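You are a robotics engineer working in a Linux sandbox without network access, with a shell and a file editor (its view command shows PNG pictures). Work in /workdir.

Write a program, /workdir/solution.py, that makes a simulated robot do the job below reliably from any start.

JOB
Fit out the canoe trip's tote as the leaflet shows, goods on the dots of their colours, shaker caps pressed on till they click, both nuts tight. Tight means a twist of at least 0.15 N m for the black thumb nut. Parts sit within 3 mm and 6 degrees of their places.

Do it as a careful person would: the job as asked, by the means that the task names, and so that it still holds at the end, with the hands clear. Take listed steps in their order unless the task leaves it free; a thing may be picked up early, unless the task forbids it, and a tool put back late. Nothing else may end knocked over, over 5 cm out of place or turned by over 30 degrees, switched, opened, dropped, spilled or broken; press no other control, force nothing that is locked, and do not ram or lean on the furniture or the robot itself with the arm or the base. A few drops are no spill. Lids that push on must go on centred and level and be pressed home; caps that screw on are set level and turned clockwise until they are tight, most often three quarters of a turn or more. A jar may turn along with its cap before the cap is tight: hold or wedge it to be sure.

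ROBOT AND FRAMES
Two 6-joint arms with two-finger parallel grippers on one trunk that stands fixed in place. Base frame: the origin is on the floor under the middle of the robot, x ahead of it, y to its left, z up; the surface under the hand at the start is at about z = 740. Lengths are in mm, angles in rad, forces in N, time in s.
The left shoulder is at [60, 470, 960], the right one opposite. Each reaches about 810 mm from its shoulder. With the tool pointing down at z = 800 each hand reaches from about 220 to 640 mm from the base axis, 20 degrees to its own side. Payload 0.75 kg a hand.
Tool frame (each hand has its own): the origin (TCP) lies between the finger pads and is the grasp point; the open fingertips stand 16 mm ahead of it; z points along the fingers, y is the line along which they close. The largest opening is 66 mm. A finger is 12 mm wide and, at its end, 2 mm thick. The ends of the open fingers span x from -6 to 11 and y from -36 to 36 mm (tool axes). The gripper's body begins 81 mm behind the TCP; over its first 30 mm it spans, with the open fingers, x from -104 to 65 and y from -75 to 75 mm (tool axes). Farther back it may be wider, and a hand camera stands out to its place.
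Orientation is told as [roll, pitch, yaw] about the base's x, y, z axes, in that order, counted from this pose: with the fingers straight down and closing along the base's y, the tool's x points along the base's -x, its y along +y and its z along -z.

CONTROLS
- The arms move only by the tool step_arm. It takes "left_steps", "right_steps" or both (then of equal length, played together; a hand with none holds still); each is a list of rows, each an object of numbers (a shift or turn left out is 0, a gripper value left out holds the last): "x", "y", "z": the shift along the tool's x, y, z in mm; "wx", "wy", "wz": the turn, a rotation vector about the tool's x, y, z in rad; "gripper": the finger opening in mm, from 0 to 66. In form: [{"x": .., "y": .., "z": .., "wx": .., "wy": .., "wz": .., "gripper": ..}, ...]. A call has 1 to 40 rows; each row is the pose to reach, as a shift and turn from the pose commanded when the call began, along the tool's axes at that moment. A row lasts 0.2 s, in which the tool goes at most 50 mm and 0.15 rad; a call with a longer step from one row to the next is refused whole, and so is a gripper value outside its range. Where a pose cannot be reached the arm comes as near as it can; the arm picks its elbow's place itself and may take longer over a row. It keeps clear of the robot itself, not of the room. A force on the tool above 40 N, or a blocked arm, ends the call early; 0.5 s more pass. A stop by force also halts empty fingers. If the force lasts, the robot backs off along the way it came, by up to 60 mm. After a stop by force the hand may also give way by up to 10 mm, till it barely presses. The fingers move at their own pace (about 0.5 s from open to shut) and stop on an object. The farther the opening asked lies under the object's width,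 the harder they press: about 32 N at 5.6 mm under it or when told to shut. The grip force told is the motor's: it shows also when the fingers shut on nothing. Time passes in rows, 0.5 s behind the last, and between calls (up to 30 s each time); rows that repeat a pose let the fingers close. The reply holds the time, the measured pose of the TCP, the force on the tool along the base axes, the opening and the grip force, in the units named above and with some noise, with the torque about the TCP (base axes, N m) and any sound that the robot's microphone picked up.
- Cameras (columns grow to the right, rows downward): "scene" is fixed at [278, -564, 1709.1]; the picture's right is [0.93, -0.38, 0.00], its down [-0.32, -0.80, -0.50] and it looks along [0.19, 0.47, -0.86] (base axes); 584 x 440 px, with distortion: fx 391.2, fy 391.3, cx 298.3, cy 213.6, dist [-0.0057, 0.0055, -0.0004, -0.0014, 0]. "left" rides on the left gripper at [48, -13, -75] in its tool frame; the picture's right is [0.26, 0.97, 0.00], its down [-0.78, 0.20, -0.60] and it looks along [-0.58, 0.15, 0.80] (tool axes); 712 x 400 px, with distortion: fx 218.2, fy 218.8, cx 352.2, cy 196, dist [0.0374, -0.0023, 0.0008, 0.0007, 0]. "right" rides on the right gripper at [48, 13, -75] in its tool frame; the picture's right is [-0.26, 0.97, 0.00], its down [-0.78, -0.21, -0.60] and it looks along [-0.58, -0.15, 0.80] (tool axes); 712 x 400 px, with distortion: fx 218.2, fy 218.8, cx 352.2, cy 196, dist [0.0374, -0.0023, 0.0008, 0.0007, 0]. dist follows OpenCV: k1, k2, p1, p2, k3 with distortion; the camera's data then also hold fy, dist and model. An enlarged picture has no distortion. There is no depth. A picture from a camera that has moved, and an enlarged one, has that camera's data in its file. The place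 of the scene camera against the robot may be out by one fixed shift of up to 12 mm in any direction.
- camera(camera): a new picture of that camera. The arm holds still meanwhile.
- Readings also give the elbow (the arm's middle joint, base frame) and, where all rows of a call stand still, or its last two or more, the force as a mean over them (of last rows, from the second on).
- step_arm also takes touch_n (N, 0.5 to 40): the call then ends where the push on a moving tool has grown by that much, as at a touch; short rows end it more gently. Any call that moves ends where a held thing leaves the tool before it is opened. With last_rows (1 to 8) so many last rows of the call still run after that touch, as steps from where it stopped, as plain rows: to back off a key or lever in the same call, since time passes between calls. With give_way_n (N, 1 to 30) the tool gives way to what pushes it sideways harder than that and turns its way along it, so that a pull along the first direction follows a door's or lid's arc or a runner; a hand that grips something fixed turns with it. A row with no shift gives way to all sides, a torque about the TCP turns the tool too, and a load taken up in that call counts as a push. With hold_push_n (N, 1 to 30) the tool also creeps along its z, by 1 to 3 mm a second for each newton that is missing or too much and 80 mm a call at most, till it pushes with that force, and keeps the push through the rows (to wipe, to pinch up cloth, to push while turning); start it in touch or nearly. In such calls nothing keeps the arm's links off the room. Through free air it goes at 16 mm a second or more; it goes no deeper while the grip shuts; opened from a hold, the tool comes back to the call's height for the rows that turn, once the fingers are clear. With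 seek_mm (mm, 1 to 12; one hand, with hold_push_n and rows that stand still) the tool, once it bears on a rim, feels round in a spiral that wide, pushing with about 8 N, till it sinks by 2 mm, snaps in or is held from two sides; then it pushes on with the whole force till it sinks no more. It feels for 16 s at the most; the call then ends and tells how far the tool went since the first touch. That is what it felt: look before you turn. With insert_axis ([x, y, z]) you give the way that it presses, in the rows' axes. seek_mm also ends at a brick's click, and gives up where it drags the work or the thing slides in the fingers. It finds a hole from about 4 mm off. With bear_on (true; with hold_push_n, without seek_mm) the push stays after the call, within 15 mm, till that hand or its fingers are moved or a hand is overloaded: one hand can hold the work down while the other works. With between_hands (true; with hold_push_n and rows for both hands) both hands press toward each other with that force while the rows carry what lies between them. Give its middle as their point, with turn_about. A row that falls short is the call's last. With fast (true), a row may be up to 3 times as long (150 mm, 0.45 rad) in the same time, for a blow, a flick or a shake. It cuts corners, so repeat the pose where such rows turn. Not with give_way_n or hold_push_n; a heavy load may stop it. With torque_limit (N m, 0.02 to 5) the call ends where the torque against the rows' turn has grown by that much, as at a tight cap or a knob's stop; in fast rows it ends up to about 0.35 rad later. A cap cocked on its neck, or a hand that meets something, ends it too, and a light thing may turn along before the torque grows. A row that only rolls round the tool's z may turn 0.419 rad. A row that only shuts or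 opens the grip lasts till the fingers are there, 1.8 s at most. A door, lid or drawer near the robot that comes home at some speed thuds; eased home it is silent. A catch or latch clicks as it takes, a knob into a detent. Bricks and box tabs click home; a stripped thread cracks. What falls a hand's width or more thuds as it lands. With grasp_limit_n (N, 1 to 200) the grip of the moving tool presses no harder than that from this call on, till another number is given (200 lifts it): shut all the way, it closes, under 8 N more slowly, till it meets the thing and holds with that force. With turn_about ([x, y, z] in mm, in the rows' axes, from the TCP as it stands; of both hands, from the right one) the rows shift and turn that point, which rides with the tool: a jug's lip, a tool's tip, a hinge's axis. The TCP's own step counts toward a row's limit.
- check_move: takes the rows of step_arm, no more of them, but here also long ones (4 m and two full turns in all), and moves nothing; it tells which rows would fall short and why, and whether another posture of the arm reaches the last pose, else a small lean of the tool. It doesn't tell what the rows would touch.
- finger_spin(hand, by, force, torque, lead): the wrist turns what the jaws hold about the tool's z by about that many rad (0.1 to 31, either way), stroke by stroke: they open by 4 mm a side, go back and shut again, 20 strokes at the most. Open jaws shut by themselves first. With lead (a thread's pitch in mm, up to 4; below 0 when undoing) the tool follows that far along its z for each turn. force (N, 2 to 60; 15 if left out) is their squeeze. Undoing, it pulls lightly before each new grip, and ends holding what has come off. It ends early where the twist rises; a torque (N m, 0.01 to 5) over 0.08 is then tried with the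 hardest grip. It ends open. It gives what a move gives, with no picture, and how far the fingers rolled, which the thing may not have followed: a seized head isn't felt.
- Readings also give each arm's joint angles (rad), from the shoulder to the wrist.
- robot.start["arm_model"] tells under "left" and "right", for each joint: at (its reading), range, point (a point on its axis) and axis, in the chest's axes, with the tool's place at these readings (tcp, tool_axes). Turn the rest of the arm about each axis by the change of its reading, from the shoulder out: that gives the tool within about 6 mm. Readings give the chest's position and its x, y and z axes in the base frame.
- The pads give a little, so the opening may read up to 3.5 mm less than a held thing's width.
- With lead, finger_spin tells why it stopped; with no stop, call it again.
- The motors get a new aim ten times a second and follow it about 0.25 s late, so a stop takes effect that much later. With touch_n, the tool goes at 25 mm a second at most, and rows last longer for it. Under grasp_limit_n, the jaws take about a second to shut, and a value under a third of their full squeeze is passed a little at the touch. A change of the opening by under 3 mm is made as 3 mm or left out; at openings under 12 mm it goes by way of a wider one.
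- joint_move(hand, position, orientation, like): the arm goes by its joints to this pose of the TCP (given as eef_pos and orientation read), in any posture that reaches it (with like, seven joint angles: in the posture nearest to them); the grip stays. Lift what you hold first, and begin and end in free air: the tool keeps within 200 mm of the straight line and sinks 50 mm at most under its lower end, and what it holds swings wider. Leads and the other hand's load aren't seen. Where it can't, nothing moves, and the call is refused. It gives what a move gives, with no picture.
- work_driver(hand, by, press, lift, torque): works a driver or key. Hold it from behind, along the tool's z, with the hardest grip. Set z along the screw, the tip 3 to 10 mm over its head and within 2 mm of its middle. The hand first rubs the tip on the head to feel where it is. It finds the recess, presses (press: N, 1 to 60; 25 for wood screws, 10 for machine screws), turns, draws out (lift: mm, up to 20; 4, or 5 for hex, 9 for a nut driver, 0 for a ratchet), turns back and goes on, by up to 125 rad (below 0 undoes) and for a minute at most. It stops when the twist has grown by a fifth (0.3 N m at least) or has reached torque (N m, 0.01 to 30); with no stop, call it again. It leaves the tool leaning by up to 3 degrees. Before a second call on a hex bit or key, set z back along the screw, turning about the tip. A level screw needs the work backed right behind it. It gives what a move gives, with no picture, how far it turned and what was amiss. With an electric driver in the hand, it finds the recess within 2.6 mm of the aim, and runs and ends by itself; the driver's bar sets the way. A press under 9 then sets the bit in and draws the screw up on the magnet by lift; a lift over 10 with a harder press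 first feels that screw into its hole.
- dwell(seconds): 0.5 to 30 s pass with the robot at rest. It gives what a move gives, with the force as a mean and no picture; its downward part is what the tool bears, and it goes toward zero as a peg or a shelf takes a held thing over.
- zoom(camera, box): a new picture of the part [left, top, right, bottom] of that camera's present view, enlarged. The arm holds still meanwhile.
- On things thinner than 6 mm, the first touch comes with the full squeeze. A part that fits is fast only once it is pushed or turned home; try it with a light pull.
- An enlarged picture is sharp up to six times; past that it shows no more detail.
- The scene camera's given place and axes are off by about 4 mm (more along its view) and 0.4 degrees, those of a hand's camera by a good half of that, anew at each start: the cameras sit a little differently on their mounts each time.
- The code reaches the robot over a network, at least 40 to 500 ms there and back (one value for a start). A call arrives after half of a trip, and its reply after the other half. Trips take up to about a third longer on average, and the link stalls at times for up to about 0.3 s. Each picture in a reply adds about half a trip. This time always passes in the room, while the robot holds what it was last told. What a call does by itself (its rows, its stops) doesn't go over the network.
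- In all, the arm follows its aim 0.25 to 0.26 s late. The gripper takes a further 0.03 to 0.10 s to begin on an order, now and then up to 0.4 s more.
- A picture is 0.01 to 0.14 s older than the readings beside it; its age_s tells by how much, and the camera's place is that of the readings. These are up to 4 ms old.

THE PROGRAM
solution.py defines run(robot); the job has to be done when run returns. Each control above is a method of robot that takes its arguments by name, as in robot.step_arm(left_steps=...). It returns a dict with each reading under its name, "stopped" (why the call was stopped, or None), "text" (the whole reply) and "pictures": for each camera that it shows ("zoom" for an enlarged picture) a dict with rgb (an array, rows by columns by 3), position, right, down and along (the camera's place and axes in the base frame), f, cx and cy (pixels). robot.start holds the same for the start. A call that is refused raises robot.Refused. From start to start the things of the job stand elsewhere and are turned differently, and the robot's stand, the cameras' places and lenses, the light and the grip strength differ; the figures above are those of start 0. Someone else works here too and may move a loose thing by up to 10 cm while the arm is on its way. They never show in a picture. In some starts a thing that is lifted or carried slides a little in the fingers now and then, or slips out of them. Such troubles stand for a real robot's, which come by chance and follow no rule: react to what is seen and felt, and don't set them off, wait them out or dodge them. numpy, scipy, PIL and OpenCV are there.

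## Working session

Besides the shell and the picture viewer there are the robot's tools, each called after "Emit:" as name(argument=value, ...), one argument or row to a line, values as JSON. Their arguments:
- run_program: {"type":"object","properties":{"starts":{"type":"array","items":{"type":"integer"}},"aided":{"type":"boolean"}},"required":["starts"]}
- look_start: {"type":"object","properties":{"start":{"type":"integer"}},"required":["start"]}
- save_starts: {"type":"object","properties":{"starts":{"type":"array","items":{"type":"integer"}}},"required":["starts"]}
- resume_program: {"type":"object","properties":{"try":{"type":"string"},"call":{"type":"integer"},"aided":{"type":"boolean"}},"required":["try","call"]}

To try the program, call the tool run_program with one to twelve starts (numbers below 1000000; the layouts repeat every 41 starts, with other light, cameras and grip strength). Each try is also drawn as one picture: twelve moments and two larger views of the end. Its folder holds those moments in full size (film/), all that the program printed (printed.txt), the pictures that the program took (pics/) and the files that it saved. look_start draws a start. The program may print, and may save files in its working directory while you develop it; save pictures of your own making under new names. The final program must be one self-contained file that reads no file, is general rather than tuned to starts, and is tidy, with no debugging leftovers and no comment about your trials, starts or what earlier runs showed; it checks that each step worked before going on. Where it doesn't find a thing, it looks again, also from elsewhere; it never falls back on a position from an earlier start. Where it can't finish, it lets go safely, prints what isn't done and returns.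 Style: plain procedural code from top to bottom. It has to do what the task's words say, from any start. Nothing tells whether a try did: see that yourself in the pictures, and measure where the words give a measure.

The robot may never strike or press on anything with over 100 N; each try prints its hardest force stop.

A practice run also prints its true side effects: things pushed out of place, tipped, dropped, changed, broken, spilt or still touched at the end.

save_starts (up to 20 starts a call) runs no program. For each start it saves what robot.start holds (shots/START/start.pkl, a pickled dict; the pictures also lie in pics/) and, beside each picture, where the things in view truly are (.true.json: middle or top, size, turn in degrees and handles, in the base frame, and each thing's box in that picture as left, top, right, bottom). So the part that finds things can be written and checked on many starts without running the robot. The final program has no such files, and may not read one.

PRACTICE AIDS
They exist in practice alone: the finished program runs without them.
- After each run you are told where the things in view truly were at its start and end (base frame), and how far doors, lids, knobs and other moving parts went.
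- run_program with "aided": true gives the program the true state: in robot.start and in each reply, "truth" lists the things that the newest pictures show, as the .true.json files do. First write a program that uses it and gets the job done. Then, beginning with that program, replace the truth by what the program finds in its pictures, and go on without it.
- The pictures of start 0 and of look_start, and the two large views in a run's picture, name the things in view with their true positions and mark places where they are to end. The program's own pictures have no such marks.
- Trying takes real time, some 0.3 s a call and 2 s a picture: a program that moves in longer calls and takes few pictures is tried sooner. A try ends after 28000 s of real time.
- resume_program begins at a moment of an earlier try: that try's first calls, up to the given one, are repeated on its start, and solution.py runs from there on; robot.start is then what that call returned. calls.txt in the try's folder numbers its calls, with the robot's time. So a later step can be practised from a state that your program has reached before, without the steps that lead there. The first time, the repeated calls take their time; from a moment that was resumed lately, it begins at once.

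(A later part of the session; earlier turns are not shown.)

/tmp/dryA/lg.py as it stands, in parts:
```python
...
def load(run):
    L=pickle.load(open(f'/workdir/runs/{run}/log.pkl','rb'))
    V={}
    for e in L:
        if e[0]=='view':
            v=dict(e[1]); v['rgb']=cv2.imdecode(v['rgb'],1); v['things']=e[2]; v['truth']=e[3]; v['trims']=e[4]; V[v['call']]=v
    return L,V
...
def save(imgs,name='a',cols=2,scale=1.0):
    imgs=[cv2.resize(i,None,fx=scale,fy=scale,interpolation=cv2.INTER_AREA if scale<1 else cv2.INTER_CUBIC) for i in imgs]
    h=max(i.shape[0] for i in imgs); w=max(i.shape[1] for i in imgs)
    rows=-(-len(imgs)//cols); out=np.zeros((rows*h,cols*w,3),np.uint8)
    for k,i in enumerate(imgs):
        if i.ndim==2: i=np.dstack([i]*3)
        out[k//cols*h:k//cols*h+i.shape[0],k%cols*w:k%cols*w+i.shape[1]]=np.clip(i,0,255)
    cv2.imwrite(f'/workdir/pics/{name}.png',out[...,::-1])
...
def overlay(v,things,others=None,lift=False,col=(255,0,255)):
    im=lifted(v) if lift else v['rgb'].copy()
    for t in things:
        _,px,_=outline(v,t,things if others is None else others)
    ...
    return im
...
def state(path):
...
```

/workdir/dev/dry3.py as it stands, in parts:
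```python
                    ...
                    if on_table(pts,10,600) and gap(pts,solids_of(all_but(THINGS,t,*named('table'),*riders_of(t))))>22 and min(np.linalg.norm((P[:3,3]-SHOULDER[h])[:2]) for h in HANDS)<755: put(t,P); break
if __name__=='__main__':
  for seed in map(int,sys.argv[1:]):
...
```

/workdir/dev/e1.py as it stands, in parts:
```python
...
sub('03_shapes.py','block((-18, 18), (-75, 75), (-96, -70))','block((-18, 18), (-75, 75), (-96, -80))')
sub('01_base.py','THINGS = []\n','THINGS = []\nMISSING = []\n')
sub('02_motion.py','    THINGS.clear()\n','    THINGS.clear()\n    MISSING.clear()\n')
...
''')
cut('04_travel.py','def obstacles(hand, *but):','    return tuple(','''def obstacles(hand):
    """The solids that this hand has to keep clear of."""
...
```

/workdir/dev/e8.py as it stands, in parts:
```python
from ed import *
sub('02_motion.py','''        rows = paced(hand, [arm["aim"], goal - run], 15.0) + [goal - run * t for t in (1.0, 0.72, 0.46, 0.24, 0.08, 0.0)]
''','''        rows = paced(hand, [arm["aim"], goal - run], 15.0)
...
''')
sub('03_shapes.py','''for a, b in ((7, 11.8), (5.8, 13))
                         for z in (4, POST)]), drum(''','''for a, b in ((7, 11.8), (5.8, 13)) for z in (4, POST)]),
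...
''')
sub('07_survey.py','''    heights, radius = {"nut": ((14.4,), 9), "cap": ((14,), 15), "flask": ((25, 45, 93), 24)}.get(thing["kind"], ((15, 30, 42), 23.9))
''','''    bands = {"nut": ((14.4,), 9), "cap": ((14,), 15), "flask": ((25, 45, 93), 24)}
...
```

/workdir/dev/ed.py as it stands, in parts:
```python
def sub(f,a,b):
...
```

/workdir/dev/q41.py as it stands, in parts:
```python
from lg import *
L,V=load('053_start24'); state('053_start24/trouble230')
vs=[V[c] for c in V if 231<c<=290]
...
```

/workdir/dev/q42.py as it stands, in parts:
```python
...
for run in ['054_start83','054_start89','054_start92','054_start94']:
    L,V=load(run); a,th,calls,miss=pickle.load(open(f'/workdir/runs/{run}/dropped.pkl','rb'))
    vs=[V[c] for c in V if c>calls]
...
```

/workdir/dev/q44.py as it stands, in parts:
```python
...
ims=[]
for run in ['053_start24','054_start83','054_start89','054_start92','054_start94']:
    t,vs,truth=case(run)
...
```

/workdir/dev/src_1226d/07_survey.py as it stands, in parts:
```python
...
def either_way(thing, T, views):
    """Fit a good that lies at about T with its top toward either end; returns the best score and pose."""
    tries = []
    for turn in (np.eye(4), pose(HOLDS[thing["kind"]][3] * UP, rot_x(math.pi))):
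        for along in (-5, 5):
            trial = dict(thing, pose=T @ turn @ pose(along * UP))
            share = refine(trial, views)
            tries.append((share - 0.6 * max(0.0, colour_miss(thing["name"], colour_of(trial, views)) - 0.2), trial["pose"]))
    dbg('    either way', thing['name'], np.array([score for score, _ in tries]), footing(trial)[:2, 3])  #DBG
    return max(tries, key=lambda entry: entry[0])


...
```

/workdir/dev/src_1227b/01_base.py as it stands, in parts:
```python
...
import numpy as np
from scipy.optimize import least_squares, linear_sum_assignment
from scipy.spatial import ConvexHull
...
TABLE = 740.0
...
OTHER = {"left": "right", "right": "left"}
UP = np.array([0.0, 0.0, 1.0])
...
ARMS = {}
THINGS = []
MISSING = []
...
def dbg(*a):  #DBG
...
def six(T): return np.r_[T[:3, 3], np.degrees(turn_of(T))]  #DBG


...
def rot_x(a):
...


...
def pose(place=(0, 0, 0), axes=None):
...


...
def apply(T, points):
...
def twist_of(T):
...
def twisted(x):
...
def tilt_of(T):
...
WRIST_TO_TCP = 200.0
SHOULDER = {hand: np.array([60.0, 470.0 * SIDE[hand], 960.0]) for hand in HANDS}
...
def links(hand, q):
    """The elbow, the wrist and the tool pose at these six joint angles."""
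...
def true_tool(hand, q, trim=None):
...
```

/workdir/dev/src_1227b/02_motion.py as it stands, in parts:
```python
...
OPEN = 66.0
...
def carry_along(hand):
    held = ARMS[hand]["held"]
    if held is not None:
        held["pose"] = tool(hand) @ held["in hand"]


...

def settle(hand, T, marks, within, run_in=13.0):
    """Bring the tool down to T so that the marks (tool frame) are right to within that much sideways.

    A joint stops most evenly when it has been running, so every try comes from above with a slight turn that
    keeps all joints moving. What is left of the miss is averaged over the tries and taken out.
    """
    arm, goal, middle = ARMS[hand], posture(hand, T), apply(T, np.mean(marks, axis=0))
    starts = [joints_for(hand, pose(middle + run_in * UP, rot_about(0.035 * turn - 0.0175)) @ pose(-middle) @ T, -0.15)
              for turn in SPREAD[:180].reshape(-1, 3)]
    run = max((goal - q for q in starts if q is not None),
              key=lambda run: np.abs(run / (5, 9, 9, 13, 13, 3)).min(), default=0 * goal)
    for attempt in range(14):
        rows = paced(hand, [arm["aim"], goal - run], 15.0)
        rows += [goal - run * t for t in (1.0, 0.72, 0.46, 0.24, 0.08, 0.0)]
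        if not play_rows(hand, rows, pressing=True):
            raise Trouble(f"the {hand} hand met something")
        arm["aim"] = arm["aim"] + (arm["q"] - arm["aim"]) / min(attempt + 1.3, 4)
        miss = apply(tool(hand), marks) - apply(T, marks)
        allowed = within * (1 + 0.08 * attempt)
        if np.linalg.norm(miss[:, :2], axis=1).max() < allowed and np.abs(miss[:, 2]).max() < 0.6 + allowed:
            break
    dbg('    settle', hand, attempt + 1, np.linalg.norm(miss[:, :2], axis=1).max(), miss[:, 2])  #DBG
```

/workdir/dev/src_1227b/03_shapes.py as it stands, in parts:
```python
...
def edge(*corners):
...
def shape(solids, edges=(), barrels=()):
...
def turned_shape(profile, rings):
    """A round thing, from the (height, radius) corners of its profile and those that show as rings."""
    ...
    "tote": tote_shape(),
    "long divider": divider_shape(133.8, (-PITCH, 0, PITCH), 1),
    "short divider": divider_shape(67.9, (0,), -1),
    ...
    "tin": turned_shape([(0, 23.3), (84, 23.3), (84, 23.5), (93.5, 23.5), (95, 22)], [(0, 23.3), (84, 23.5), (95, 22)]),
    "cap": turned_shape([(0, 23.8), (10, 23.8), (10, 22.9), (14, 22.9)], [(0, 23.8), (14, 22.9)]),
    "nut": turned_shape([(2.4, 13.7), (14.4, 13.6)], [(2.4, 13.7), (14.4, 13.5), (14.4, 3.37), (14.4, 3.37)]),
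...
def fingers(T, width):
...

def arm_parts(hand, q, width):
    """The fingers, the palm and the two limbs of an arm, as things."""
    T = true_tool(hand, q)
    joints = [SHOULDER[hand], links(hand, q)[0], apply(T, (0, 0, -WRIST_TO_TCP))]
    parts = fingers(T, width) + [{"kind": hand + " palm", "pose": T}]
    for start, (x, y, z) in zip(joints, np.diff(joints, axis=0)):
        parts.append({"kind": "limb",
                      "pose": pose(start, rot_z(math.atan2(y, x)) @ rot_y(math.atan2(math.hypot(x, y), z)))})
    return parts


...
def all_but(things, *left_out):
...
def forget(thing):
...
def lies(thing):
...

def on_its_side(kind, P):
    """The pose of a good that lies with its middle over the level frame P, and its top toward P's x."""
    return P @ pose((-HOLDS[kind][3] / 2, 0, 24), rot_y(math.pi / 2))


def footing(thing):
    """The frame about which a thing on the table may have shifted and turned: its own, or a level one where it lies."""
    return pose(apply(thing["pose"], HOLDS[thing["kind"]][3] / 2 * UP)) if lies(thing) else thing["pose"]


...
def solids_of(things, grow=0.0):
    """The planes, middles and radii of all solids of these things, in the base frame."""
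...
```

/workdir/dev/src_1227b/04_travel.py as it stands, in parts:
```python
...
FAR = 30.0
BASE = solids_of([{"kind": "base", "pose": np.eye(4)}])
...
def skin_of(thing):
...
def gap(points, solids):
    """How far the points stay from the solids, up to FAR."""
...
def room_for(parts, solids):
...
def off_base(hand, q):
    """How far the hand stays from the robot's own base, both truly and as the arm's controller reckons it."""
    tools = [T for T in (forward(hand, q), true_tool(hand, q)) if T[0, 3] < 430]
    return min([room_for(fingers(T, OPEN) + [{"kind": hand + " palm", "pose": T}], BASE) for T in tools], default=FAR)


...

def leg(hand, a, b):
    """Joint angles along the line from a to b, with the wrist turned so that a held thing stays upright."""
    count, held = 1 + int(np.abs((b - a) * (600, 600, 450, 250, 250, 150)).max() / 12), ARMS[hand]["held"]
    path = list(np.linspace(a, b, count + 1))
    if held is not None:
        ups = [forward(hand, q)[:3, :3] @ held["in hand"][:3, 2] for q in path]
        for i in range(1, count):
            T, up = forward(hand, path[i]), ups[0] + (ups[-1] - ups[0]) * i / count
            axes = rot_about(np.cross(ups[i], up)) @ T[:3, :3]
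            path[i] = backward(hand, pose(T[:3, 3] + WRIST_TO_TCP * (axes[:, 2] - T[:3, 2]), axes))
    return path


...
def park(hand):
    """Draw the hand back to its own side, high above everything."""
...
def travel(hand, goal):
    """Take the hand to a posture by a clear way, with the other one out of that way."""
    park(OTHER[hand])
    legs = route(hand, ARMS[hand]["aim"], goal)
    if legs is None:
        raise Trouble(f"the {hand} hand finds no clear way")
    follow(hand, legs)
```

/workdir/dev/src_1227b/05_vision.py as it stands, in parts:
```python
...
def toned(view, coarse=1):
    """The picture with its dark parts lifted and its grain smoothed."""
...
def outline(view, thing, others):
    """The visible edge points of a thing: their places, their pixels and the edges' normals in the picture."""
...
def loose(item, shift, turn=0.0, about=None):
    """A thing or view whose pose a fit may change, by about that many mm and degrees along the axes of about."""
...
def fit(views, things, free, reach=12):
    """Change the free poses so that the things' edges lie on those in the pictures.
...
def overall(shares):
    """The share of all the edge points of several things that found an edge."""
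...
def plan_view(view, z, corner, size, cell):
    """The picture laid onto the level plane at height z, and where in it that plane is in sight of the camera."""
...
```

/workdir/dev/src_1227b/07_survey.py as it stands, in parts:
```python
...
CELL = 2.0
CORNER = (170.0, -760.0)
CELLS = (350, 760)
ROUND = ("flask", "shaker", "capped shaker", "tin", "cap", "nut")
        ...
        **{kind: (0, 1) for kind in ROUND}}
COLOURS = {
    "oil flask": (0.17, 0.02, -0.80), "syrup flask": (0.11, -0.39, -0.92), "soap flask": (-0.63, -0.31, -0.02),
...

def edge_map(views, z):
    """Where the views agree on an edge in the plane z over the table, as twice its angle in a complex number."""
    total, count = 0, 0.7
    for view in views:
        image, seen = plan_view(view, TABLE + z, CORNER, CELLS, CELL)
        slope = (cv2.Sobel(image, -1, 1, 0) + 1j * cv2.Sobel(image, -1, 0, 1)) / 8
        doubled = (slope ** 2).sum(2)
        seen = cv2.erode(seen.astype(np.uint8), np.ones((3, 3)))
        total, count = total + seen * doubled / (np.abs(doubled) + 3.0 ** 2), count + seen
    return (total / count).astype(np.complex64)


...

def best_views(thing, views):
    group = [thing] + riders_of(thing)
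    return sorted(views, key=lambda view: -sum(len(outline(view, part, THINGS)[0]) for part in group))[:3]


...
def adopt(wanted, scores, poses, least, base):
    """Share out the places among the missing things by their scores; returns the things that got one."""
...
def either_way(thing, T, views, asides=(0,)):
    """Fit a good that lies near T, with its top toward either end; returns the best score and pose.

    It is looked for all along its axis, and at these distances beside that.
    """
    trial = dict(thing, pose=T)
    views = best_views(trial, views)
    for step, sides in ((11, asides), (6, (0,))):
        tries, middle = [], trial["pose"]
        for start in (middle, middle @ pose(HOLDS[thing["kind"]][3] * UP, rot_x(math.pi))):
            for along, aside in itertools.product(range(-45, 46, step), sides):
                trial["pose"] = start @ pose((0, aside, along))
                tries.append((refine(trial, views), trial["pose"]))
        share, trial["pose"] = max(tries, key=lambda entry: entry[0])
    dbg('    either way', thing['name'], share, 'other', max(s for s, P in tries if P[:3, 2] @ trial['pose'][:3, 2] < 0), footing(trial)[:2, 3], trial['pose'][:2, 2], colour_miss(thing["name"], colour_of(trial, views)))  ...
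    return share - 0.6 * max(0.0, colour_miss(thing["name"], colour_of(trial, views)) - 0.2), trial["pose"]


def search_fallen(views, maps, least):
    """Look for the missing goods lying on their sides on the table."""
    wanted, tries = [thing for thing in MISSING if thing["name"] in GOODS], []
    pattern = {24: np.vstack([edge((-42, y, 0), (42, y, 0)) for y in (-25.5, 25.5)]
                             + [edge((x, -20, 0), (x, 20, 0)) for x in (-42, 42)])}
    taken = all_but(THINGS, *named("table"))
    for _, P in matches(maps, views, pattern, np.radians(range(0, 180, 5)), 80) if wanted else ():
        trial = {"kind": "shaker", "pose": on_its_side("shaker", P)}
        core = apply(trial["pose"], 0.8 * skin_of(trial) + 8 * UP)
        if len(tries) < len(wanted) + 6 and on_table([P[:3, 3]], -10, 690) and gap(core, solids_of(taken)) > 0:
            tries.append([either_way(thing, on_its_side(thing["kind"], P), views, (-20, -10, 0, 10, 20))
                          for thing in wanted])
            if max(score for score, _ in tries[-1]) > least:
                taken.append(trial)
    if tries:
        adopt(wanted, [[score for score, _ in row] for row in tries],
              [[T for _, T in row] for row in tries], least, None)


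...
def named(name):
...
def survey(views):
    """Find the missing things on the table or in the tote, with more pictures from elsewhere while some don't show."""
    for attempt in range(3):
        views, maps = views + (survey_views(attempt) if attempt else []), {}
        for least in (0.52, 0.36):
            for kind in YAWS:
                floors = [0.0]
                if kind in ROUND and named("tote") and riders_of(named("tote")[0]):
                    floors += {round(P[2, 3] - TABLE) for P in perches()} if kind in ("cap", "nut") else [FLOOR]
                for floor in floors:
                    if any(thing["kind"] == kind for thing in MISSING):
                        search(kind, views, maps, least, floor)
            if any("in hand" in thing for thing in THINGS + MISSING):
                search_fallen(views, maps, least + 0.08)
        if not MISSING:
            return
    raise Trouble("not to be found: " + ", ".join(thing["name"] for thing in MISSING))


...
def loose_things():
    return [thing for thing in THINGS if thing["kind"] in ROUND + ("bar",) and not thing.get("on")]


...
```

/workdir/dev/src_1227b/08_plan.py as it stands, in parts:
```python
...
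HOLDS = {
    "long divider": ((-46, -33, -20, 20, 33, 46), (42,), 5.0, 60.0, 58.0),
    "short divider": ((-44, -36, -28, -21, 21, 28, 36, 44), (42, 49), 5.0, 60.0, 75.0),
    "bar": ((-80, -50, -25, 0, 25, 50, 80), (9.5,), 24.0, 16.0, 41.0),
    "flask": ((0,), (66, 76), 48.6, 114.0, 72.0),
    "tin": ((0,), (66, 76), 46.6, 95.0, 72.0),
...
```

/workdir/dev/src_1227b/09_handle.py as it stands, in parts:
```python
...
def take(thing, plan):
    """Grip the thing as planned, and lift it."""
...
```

View /workdir/pics/a.png

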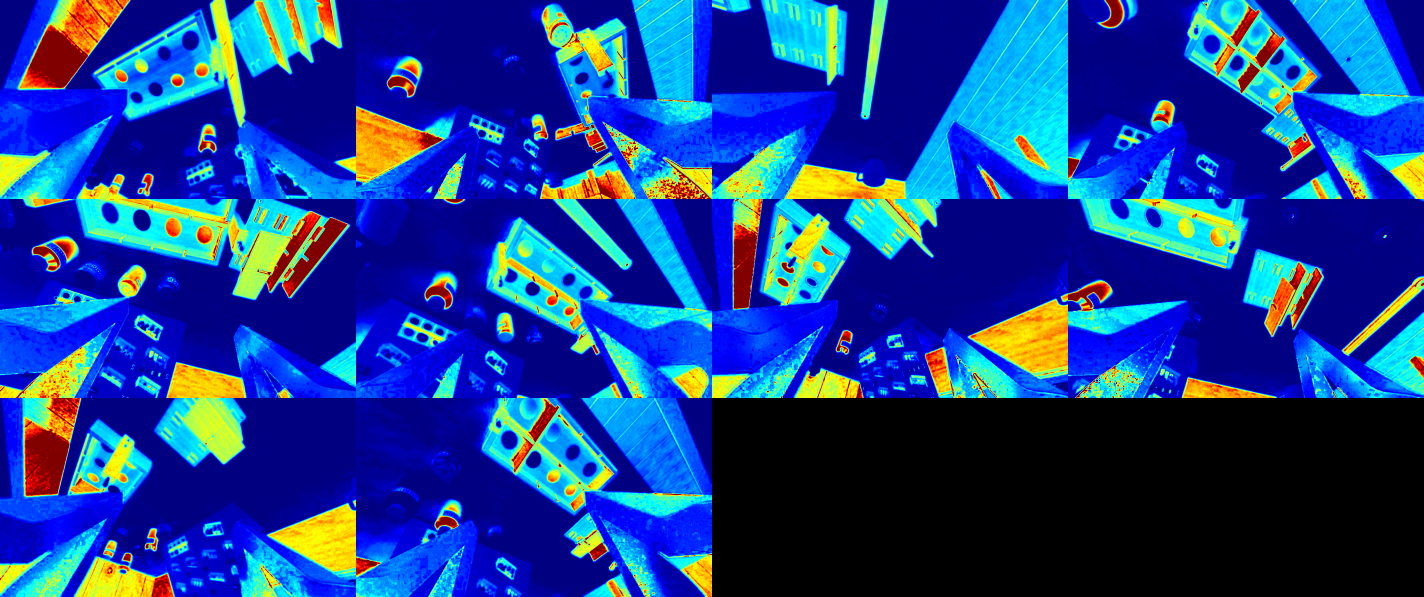

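```bash
cd /workdir/dev; cat > q43.py <<'E'
from lg import *
import time
from scipy.ndimage import gaussian_filter
def case(run):
    L,V=load(run)
    if run.startswith('053'):
        state(run+'/trouble230'); t=named('long divider')[0]; forget(t)
        vs=[V[c] for c in V if 231<c<=290][:20]; return t,vs,(486,74,774)
    a,th,calls,miss=pickle.load(open(f'/workdir/runs/{run}/dropped.pkl','rb')); ARMS.update(a); THINGS[:]=th
    t=[t for t in miss if 'divider' in t['kind']][0]
    return t,[V[c] for c in V if c>calls],{'83':(466,340,778),'89':(466,311,766),'92':(461,339,776),'94':(505,349,766)}[run[-2:]]
def volume_of(views,corner,n):
    edges=[];wood=[]
    for z in range(0,125,5):
        total,count,w=0,0.7,0
        for view in views:
            image,seen=plan_view(view,TABLE+z,corner,(n,n),2.5)
            slope=(cv2.Sobel(image,-1,1,0)+1j*cv2.Sobel(image,-1,0,1))/8
            doubled=(slope**2).sum(2)
            seen=cv2.erode(seen.astype(np.uint8),np.ones((3,3)))
            if 'grey' not in view:
                im,s=plan_view(view,TABLE,(220,-600),(100,300),4.0); view['grey']=np.percentile(2*np.log((im[s,0]+8)/(im[s,2]+8)),30)
            w=w+seen*np.tanh((2*np.log((image[...,0]+8)/(image[...,2]+8))-view['grey']-0.75)/0.2)
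            total,count=total+seen*doubled/(np.abs(doubled)+9),count+seen
        edges.append(total/count); wood.append(w/count)
    return np.array(edges,np.complex64),np.array(wood,np.float32)
def rectangles(views,near,half,breadth,count):
    rng=np.random.default_rng(5); size=np.float32((2.5,2.5,5)); corner=np.float32((*(near[:2]-300),TABLE))
    volume,wood=volume_of(views,corner,240)
    grid=np.stack(np.indices(volume.shape)[::-1],-1).astype(np.float32)*size+corner
    depth=np.full(volume.shape,99,np.float32)
    for planes,middle,radius in zip(*solids_of(all_but(THINGS,*named('table')))):
        i,j=np.maximum(0,(middle[:2,None]+(-radius-6,radius+6)-corner[:2,None])/2.5).astype(int)
        box=np.s_[:,j[0]:j[1]+1,i[0]:i[1]+1]
        depth[box]=np.minimum(depth[box],(grid[box]@planes[:,:3].T+planes[:,3]).max(-1))
    volume[depth<5]=0; wood[depth<5]=0; wood[depth<0]=-2
    rows=edge(*[(x*half,y*breadth,0) for x,y in ((-1,-1),(1,-1),(1,1),(-1,1),(-1,-1))]); rows=rows[::len(rows)//40].astype(np.float32)
    guesses=np.array([[*near[:2],TABLE+30,0,0,0]]); spread=np.array([70,70,20,9,0.2,9])
    for blur,n,keep in ((5,150000,2000),(4,60000,600),(3,30000,200),(2,20000,80),(1.5,15000,count)):
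        field=gaussian_filter(volume,(0,blur/2.5,blur/2.5))
        trials=np.vstack([guesses,guesses[rng.integers(len(guesses),size=n)]+spread*rng.normal(size=(n,6))])
        axes=Rotation.from_euler('ZYX',trials[:,3:]).as_matrix().astype(np.float32)
        def cells(P):
            points=axes@P.T+trials[:,:3,None].astype(np.float32)
            c=np.rint((points-corner[:,None])/size[:,None]).astype(int)
            return tuple(np.clip(c[:,k],0,volume.shape[2-k]-1) for k in (2,1,0)),points[:,2].min(1)
        along=axes[:,:2]@rows[:,3:].T
        idx,low=cells(rows[:,:3])
        score=-(field[idx]*(along[:,0]-1j*along[:,1])**2).real.mean(1)*blur/2+0.4*wood[cells(rows[:,:3]*np.float32((0.9,0.6,0)))[0]].mean(1)-0.03*np.maximum(0,TABLE-low)
        order=np.argsort(-score)
        order=order[np.sort(np.unique(np.floor(trials[order,:3]/(20/blur+2)),axis=0,return_index=True)[1])][:keep]
        guesses=trials[order]; spread=blur*np.array([1.2,1.2,1,1.5/half,1.5/half,1.5/breadth])
    return [(score[k],pose(trials[k,:3],axes[k].astype(float))) for k in order]
if __name__=='__main__':
  ims=[]
  for run in sys.argv[1:] or ['053_start24','054_start83','054_start89','054_start92','054_start94']:
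    t,vs,truth=case(run); t0=time.time()
    half=134 if 'long' in t['kind'] else 68
    R=rectangles(vs,t['pose'][:3,3],half,30,12); t1=time.time()
    res=[]
    for sc,P in R:
        for s in (-1,1):
            trial=dict(t,pose=twisted(twist_of(P))@pose(axes=rot_x(s*np.pi/2))@pose((0,0,-30)),on=None)
            bv=sorted(vs,key=lambda v:-len(outline(v,trial,THINGS)[0]))[:5]
            for sh,tu in ((4,(6,2,2)),(2,(3,1,1))):
                share=overall(fit(bv,[trial],[loose(trial,sh,tu,trial['pose']@pose((0,0,30)))],reach=8))
            res.append((share,sc,trial['pose'],bv,gap(apply(trial['pose'],skin_of(trial)),solids_of(THINGS))))
    res.sort(key=lambda r:-r[0])
    print(run,'near',t['pose'][:3,3].round(),'truth',truth,round(t1-t0),round(time.time()-t1),'top',R[0][1][:3,3].round(),R[0][0].round(2))
    shown=[]
    for sh,sc,P,_,g in res:
        if len(shown)<4 and all(np.linalg.norm(P[:3,3]-Q[:3,3])>8 and (np.linalg.norm(apply(P,(0,0,30))-apply(Q,(0,0,30)))>8 or P[:3,2]@Q[:3,2]<0) for Q in shown):
            shown.append(P); print('  %.2f %.2f gap %.1f'%(sh,sc,g),apply(P,(0,0,30)).round(),P[:3,2].round(2),P[:3,0].round(2))
    ims.append(overlay(res[0][3][0],[dict(t,pose=res[0][2])],THINGS,True))
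  save(ims,'a',3,0.65)
E
python3 q43.py
```

```text
053_start24 near [475. 117. 951.] truth (486, 74, 774) 7 4 top [486.  76. 778.] 0.64
  0.79 0.60 gap -1.8 [483.  76. 774.] [-0.06 -0.35  0.94] [-0.96  0.27  0.04]
  0.71 0.59 gap -1.8 [483.  76. 774.] [ 0.06  0.35 -0.94] [ 0.96 -0.27 -0.04]
  0.56 0.51 gap -1.7 [518.  67. 772.] [ 0.06  0.35 -0.94] [ 0.96 -0.27 -0.04]
  0.52 0.49 gap -1.9 [448.  86. 775.] [-0.06 -0.34  0.94] [-0.96  0.27  0.04]
054_start83 near [469. 344. 844.] truth (466, 340, 778) 6 3 top [469. 336. 773.] 0.44
  0.86 0.36 gap -0.9 [469. 336. 777.] [-0.    0.01  1.  ] [ 1.   -0.01  0.  ]
  0.82 0.33 gap -0.9 [469. 336. 777.] [ 0.   -0.01 -1.  ] [ 1.   -0.01  0.  ]
  0.71 0.32 gap 0.3 [469. 344. 778.] [-0.   -0.27  0.96] [-1.    0.01 -0.  ]
  0.56 0.33 gap 0.6 [479. 328. 778.] [-0.    0.28  0.96] [-1.    0.01 -0.  ]
054_start89 near [428. 306. 917.] truth (466, 311, 766) 6 4 top [462. 313. 769.] 0.74
  0.87 0.60 gap 2.5 [463. 312. 767.] [ 0.05 -1.    0.  ] [ 1.    0.05 -0.01]
  0.81 0.58 gap 2.5 [463. 312. 767.] [-0.05  1.    0.  ] [ 1.    0.05 -0.  ]
  0.61 0.56 gap 1.9 [396. 131. 804.] [-0.03  0.02  1.  ] [ 0.06 -1.    0.03]
  0.57 0.58 gap 2.5 [398. 110. 803.] [-0.02  0.    1.  ] [ 0.07 -1.    0.  ]
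054_start92 near [392. 317. 930.] truth (461, 339, 776) 6 3 top [472. 589. 773.] 0.66
  0.67 0.57 gap 2.5 [460. 589. 773.] [ 0.01  0.37 -0.93] [ 1.   -0.07 -0.02]
  0.66 0.61 gap 0.7 [466. 589. 771.] [-0.06 -0.37  0.93] [ 1.   -0.1   0.02]
  0.66 0.65 gap -5.3 [492. 588. 768.] [-0.11 -0.37  0.92] [ 0.99 -0.11  0.07]
  0.65 0.61 gap 2.6 [474. 588. 773.] [ 0.05  0.37 -0.93] [ 1.   -0.09  0.02]
054_start94 near [483. 327. 889.] truth (505, 349, 766) 6 3 top [504. 348. 771.] 0.72
  0.83 0.72 gap 0.7 [505. 349. 767.] [0.02 1.   0.03] [ 1.   -0.02 -0.01]
  0.76 0.49 gap 0.6 [506. 349. 766.] [-0.03 -1.   -0.01] [-1.    0.03  0.01]
  0.50 0.49 gap 0.4 [471. 350. 767.] [-0.02 -1.   -0.05] [ 1.   -0.02 -0.01]
  0.50 0.49 gap -0.4 [471. 350. 767.] [0.01 1.   0.07] [ 1.   -0.01  0.03]
```

```bash
cd /workdir/dev; cat ed.py; cat > p1.py <<'E'
from ed import *
# shapes
sub('03_shapes.py','''    "cap": turned_shape([(0, 23.8), (10, 23.8), (10, 22.9), (14, 22.9)], [(0, 23.8), (14, 22.9)]),''',
'''    "cap": turned_shape([(0, 23.8), (10, 23.8), (10, 22.9), (14, 22.9)], [(0, 23.8), (0, 20.0), (14, 22.9)]),''')
sub('03_shapes.py','''def arm_parts(hand, q, width):
    """The fingers, the palm and the two limbs of an arm, as things."""
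    T = true_tool(hand, q)
    joints = [SHOULDER[hand], links(hand, q)[0], apply(T, (0, 0, -WRIST_TO_TCP))]
    parts = fingers(T, width) + [{"kind": hand + " palm", "pose": T}]
''','''def hand_parts(hand, T, width):
    return fingers(T, width) + [{"kind": hand + " palm", "pose": T}]


def arm_parts(hand, q, width):
    """The fingers, the palm and the two limbs of an arm, as things."""
    T = true_tool(hand, q)
    joints = [SHOULDER[hand], links(hand, q)[0], apply(T, (0, 0, -WRIST_TO_TCP))]
    parts = hand_parts(hand, T, width)
''')
sub('03_shapes.py','''def on_its_side(kind, P):''','''def middle_of(thing):
    return thing["pose"] @ pose(HOLDS[thing["kind"]][3] / 2 * UP)


def upside_down(thing):
    return thing["pose"] @ pose(HOLDS[thing["kind"]][3] * UP, rot_x(math.pi))


def on_its_side(kind, P):''')
sub('03_shapes.py','''    return pose(apply(thing["pose"], HOLDS[thing["kind"]][3] / 2 * UP)) if lies(thing) else thing["pose"]''',
'''    return pose(middle_of(thing)[:3, 3]) if lies(thing) else thing["pose"]''')
# motion
sub('02_motion.py','def settle(hand, T, marks, within, run_in=13.0):','def settle(hand, T, marks, within, way=UP):')
sub('02_motion.py','pose(middle + run_in * UP, rot_about','pose(middle + 13 * way, rot_about')
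# travel
sub('04_travel.py','''    return min([room_for(fingers(T, OPEN) + [{"kind": hand + " palm", "pose": T}], BASE) for T in tools], default=FAR)''',
'''    return min([room_for(hand_parts(hand, T, OPEN), BASE) for T in tools], default=FAR)''')
sub('04_travel.py','''def leg(hand, a, b):
    """Joint angles along the line from a to b, with the wrist turned so that a held thing stays upright."""
    count, held = 1 + int(np.abs((b - a) * (600, 600, 450, 250, 250, 150)).max() / 12), ARMS[hand]["held"]
    path = list(np.linspace(a, b, count + 1))
    if held is not None:
''','''def leans_by(hand, q):
    """How far the held thing is from upright at these joint angles."""
    held = ARMS[hand]["held"]
    return math.pi if held is None else tilt_of(true_tool(hand, q) @ held["in hand"])


def leg(hand, a, b):
    """Joint angles along the line from a to b, with the wrist turned so that an upright thing in the hand stays so."""
    count, held = 1 + int(np.abs((b - a) * (600, 600, 450, 250, 250, 150)).max() / 12), ARMS[hand]["held"]
    path = list(np.linspace(a, b, count + 1))
    if max(leans_by(hand, a), leans_by(hand, b)) < 0.6:
''')
sub('04_travel.py','''        held = ARMS[hand]["held"]
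        if middle is not None and (held is None or tilt_of(true_tool(hand, middle) @ held["in hand"]) < 0.45):
''','''        if middle is not None and leans_by(hand, middle) < 0.45 + 2 * max(leans_by(hand, q) for q in (start, goal)):
''')
sub('04_travel.py','''    """Take the hand to a posture by a clear way, with the other one out of that way."""
    park(OTHER[hand])
''','''    """Take the hand to a posture by a clear way, with the other one out of that way unless it holds something."""
    if ARMS[OTHER[hand]]["held"] is None:
        park(OTHER[hand])
''')
# survey
sub('07_survey.py','def edge_map(views, z):','def edge_map(views, z, corner=CORNER, cells=CELLS):')
sub('07_survey.py','plan_view(view, TABLE + z, CORNER, CELLS, CELL)','plan_view(view, TABLE + z, corner, cells, CELL)')
sub('07_survey.py','''        tries, middle = [], trial["pose"]
        for start in (middle, middle @ pose(HOLDS[thing["kind"]][3] * UP, rot_x(math.pi))):
''','''        tries = []
        for start in (trial["pose"], upside_down(trial)):
''')
sub('07_survey.py','''    if tries:
        adopt(wanted, [[score for score, _ in row] for row in tries],
              [[T for _, T in row] for row in tries], least, None)
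''','''    for thing in adopt(wanted, [[score for score, _ in row] for row in tries],
                       [[T for _, T in row] for row in tries], least, None) if tries else ():
        thing["askew"] = True


def wood_map(views, z, corner, cells):
    """Where the views show the reddish wood of the dividers in the plane z over the table, from -1 to 1."""
    total, count = 0, 0.7
    for view in views:
        image, seen = plan_view(view, TABLE + z, corner, cells, CELL)
        here, all_over = (2 * np.log((part[..., 0] + 8) / (part[..., 2] + 8))
                          for part in (image, toned(view)[::8, ::8]))
        total, count = total + seen * np.tanh((here - np.percentile(all_over, 20) - 0.75) / 0.2), count + seen
    return total / count


def rectangles(views, near, half, breadth):
    """The frames in which a wooden rectangle, lying any way round near a place, fits the pictures best."""
    rng, cell, corner = np.random.default_rng(5), np.array([CELL, CELL, 5.0]), np.array([*(near[:2] - 260), TABLE])
    edges, wood = (np.array([layer(views, z, corner, (260, 260)) for z in range(0, 125, 5)]).T
                   for layer in (edge_map, wood_map))
    for planes, middle, radius in zip(*solids_of(all_but(THINGS, *named("table")))):
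        box = tuple(slice(*np.clip((mid + np.array([-6 - radius, radius + 6]) - low) / step, 0, size).astype(int))
                    for mid, low, step, size in zip(middle, corner, cell, edges.shape))
        depth = ((np.moveaxis(np.mgrid[box], 0, -1) * cell + corner) @ planes[:, :3].T + planes[:, 3]).max(-1)
        edges[box][depth < 5] = 0
        wood[box] = np.minimum(wood[box], np.select([depth < 0, depth < 5], [-2, 0], 1))
    rim = edge(*[(x * half, y * breadth, 0) for x, y in ((-1, -1), (1, -1), (1, 1), (-1, 1), (-1, -1))])
    rim = rim[::len(rim) // 40]
    guesses, spread = np.array([[*near[:2], TABLE + 30, 0, 0, 0]]), np.array([70, 70, 20, 9, 0.2, 9])
    for blur, count, keep in ((5, 120000, 2000), (4, 60000, 600), (3, 30000, 200), (2, 20000, 80), (1.5, 15000, 16)):
        trials = np.vstack([guesses, rng.choice(guesses, count) + spread * rng.normal(size=(count, 6))])
        axes = Rotation.from_euler("ZYX", trials[:, 3:]).as_matrix()
        outer, inner = ((rim[:, :3] * shrink @ axes.transpose(0, 2, 1) + trials[:, None, :3] - corner) / cell
                        for shrink in (1.0, (0.9, 0.6, 0.0)))
        field = gaussian_filter(edges, (blur / CELL, blur / CELL, 0)) * blur / 2
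        on_rim, within = (volume.take(np.ravel_multi_index(np.rint(points).astype(int).T, volume.shape, "clip").T)
                          for volume, points in ((field, outer), (wood, inner)))
        score = ((0.4 * within - (on_rim * ((axes[:, 0] - 1j * axes[:, 1]) @ rim[:, 3:].T) ** 2).real).mean(1)
                 + 0.15 * np.minimum(0, outer[..., 2].min(1)))
        order = np.argsort(-score)
        order = order[np.sort(np.unique(trials[order, :3] // (36 / blur), axis=0, return_index=True)[1])][:keep]
        guesses, spread = trials[order], blur * np.array([1.2, 1.2, 1, 1.5 / half, 1.5 / half, 1.5 / breadth])
    return [pose(trials[k, :3], axes[k]) for k in order]


def fit_askew(views, thing, doubt):
    """Fit a thing that may lie any way round; returns the share of its edge points that were found and their number."""
    turn = doubt * np.array([0.7, 0.7, 0.0] if thing["kind"] in ROUND else [1.5, 0.5, 0.5])
    return fit(views, [thing], [loose(thing, doubt, turn, middle_of(thing))])[0]


def search_askew(thing, views, least):
    """Look for a divider or the bar near where it has fallen."""
    bar, tries = thing["kind"] == "bar", []
    for P in rectangles(views, thing["pose"][:3, 3], *SPANS[thing["kind"]]):
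        for quarter in range(4) if bar else (1, 3):
            trial = dict(thing, pose=P @ pose(axes=rot_x(quarter * math.pi / 2)))
            trial["pose"] = trial["pose"] @ pose(-HOLDS[thing["kind"]][3] / 2 * UP)
            if not bar or trial["pose"][2, 2] > -0.3:
                best = best_views(trial, views, 5)
                fit_askew(best, trial, 4.0)
                share = overall(fit_askew(best, trial, 2.0))
                if gap(apply(trial["pose"], skin_of(trial)), solids_of(THINGS)) > -6:
                    tries.append((share, trial["pose"]))
    dbg('    askew', thing['name'], [(round(s, 2), apply(T, (0, 0, 30)).round().tolist()) for s, T in sorted(tries, key=lambda e: -e[0])[:5]])  #DBG
    adopt([thing], [share for share, _ in tries], [[T] for _, T in tries], least, None)
''')
sub('07_survey.py','def best_views(thing, views):','def best_views(thing, views, count=3):')
sub('07_survey.py','for part in group))[:3]','for part in group))[:count]')
sub('07_survey.py','''COLOURS = {''','''SPANS = {"long divider": (134, 30), "short divider": (68, 30), "bar": (150, 11)}
COLOURS = {''')
sub('07_survey.py','''                search_fallen(views, maps, least + 0.08)
''','''                search_fallen(views, maps, least + 0.08)
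            for thing in [thing for thing in MISSING if thing["kind"] in SPANS and thing.get("askew")]:
                search_askew(thing, views, least + 0.17)
''')
sub('07_survey.py','''thing["kind"] in ROUND + ("bar",) and not thing.get("on")]''','''thing["kind"] in HOLDS and not thing.get("on")]''')
sub('01_base.py','from scipy.optimize','from scipy.ndimage import gaussian_filter\nfrom scipy.optimize')
E
python3 p1.py; ./build.sh ulib.py; cat > q45.py <<'E'
from q43 import case
from lg import *
import time
for run in sys.argv[1:] or ['053_start24','054_start83','054_start89','054_start92','054_start94']:
    t,vs,truth=case(run); t0=time.time(); t['on']=None
    if run[2]=='4':
        miss=pickle.load(open(f'/workdir/runs/{run}/dropped.pkl','rb'))[3]
        for b in miss:
            if b['kind']=='bar': MISSING[:]=[b]; search_askew(b,vs,0.69); print('   bar',six(b['pose']).round(1),[e['centre'] for v in vs for e in v['truth'] if 'bar' in e['name']][:1])
    MISSING[:]=[t]; search_askew(t,vs,0.69); print(run,truth,t['pose'][:3,2].round(2),round(time.time()-t0),len(MISSING))
E
python3 q45.py
```

```text
def sub(f,a,b):
    f='/workdir/dev/src/'+f if '/' not in f else f
    s=open(f).read(); assert s.count(a)>=1,(f,a); open(f,'w').write(s.replace(a,b,1))
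def cut(f,a,b,new):
    f='/workdir/dev/src/'+f
    s=open(f).read(); i=s.index(a); j=s.index(b,i+1) if b else len(s); open(f,'w').write(s[:i]+new+s[j:])
2635 ../solution.py
    askew long divider [(np.float64(0.79), [483.0, 76.0, 774.0]), (np.float64(0.79), [483.0, 76.0, 774.0]), (np.float64(0.77), [483.0, 76.0, 774.0]), (np.float64(0.75), [483.0, 76.0, 774.0]), (np.float64(0.73), [483.0, 76.0, 774.0])]
053_start24 (486, 74, 774) [-0.06 -0.35  0.94] 17 0
    askew short divider [(np.float64(0.86), [469.0, 336.0, 777.0]), (np.float64(0.86), [469.0, 336.0, 777.0]), (np.float64(0.79), [469.0, 336.0, 777.0]), (np.float64(0.79), [469.0, 336.0, 777.0]), (np.float64(0.66), [488.0, 344.0, 778.0])]
054_start83 (466, 340, 778) [0. 0. 1.] 16 0
    askew short divider [(np.float64(0.87), [463.0, 312.0, 767.0]), (np.float64(0.87), [463.0, 312.0, 767.0]), (np.float64(0.87), [463.0, 312.0, 767.0]), (np.float64(0.87), [463.0, 312.0, 767.0]), (np.float64(0.87), [463.0, 312.0, 767.0])]
054_start89 (466, 311, 766) [ 0.05 -1.    0.  ] 15 0
    askew bar [(np.float64(0.89), [469.0, 607.0, 771.0]), (np.float64(0.84), [468.0, 607.0, 769.0]), (np.float64(0.71), [470.0, 593.0, 786.0]), (np.float64(0.67), [451.0, 595.0, 741.0]), (np.float64(0.66), [456.0, 590.0, 792.0])]
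   bar [ 4.688e+02  6.093e+02  7.411e+02  3.700e+00  2.000e-01 -4.900e+00] [[470.0, 610.0, 748.0]]
    askew short divider [(np.float64(0.88), [460.0, 337.0, 776.0]), (np.float64(0.87), [460.0, 337.0, 777.0]), (np.float64(0.87), [460.0, 337.0, 777.0]), (np.float64(0.87), [460.0, 338.0, 776.0]), (np.float64(0.86), [460.0, 337.0, 776.0])]
054_start92 (461, 339, 776) [-0.    0.38  0.92] 53 0
    askew short divider [(np.float64(0.83), [506.0, 349.0, 767.0]), (np.float64(0.83), [506.0, 349.0, 767.0]), (np.float64(0.82), [506.0, 349.0, 766.0]), (np.float64(0.82), [506.0, 349.0, 767.0]), (np.float64(0.82), [506.0, 349.0, 767.0])]
054_start94 (505, 349, 766) [0.02 1.   0.04] 14 0
```

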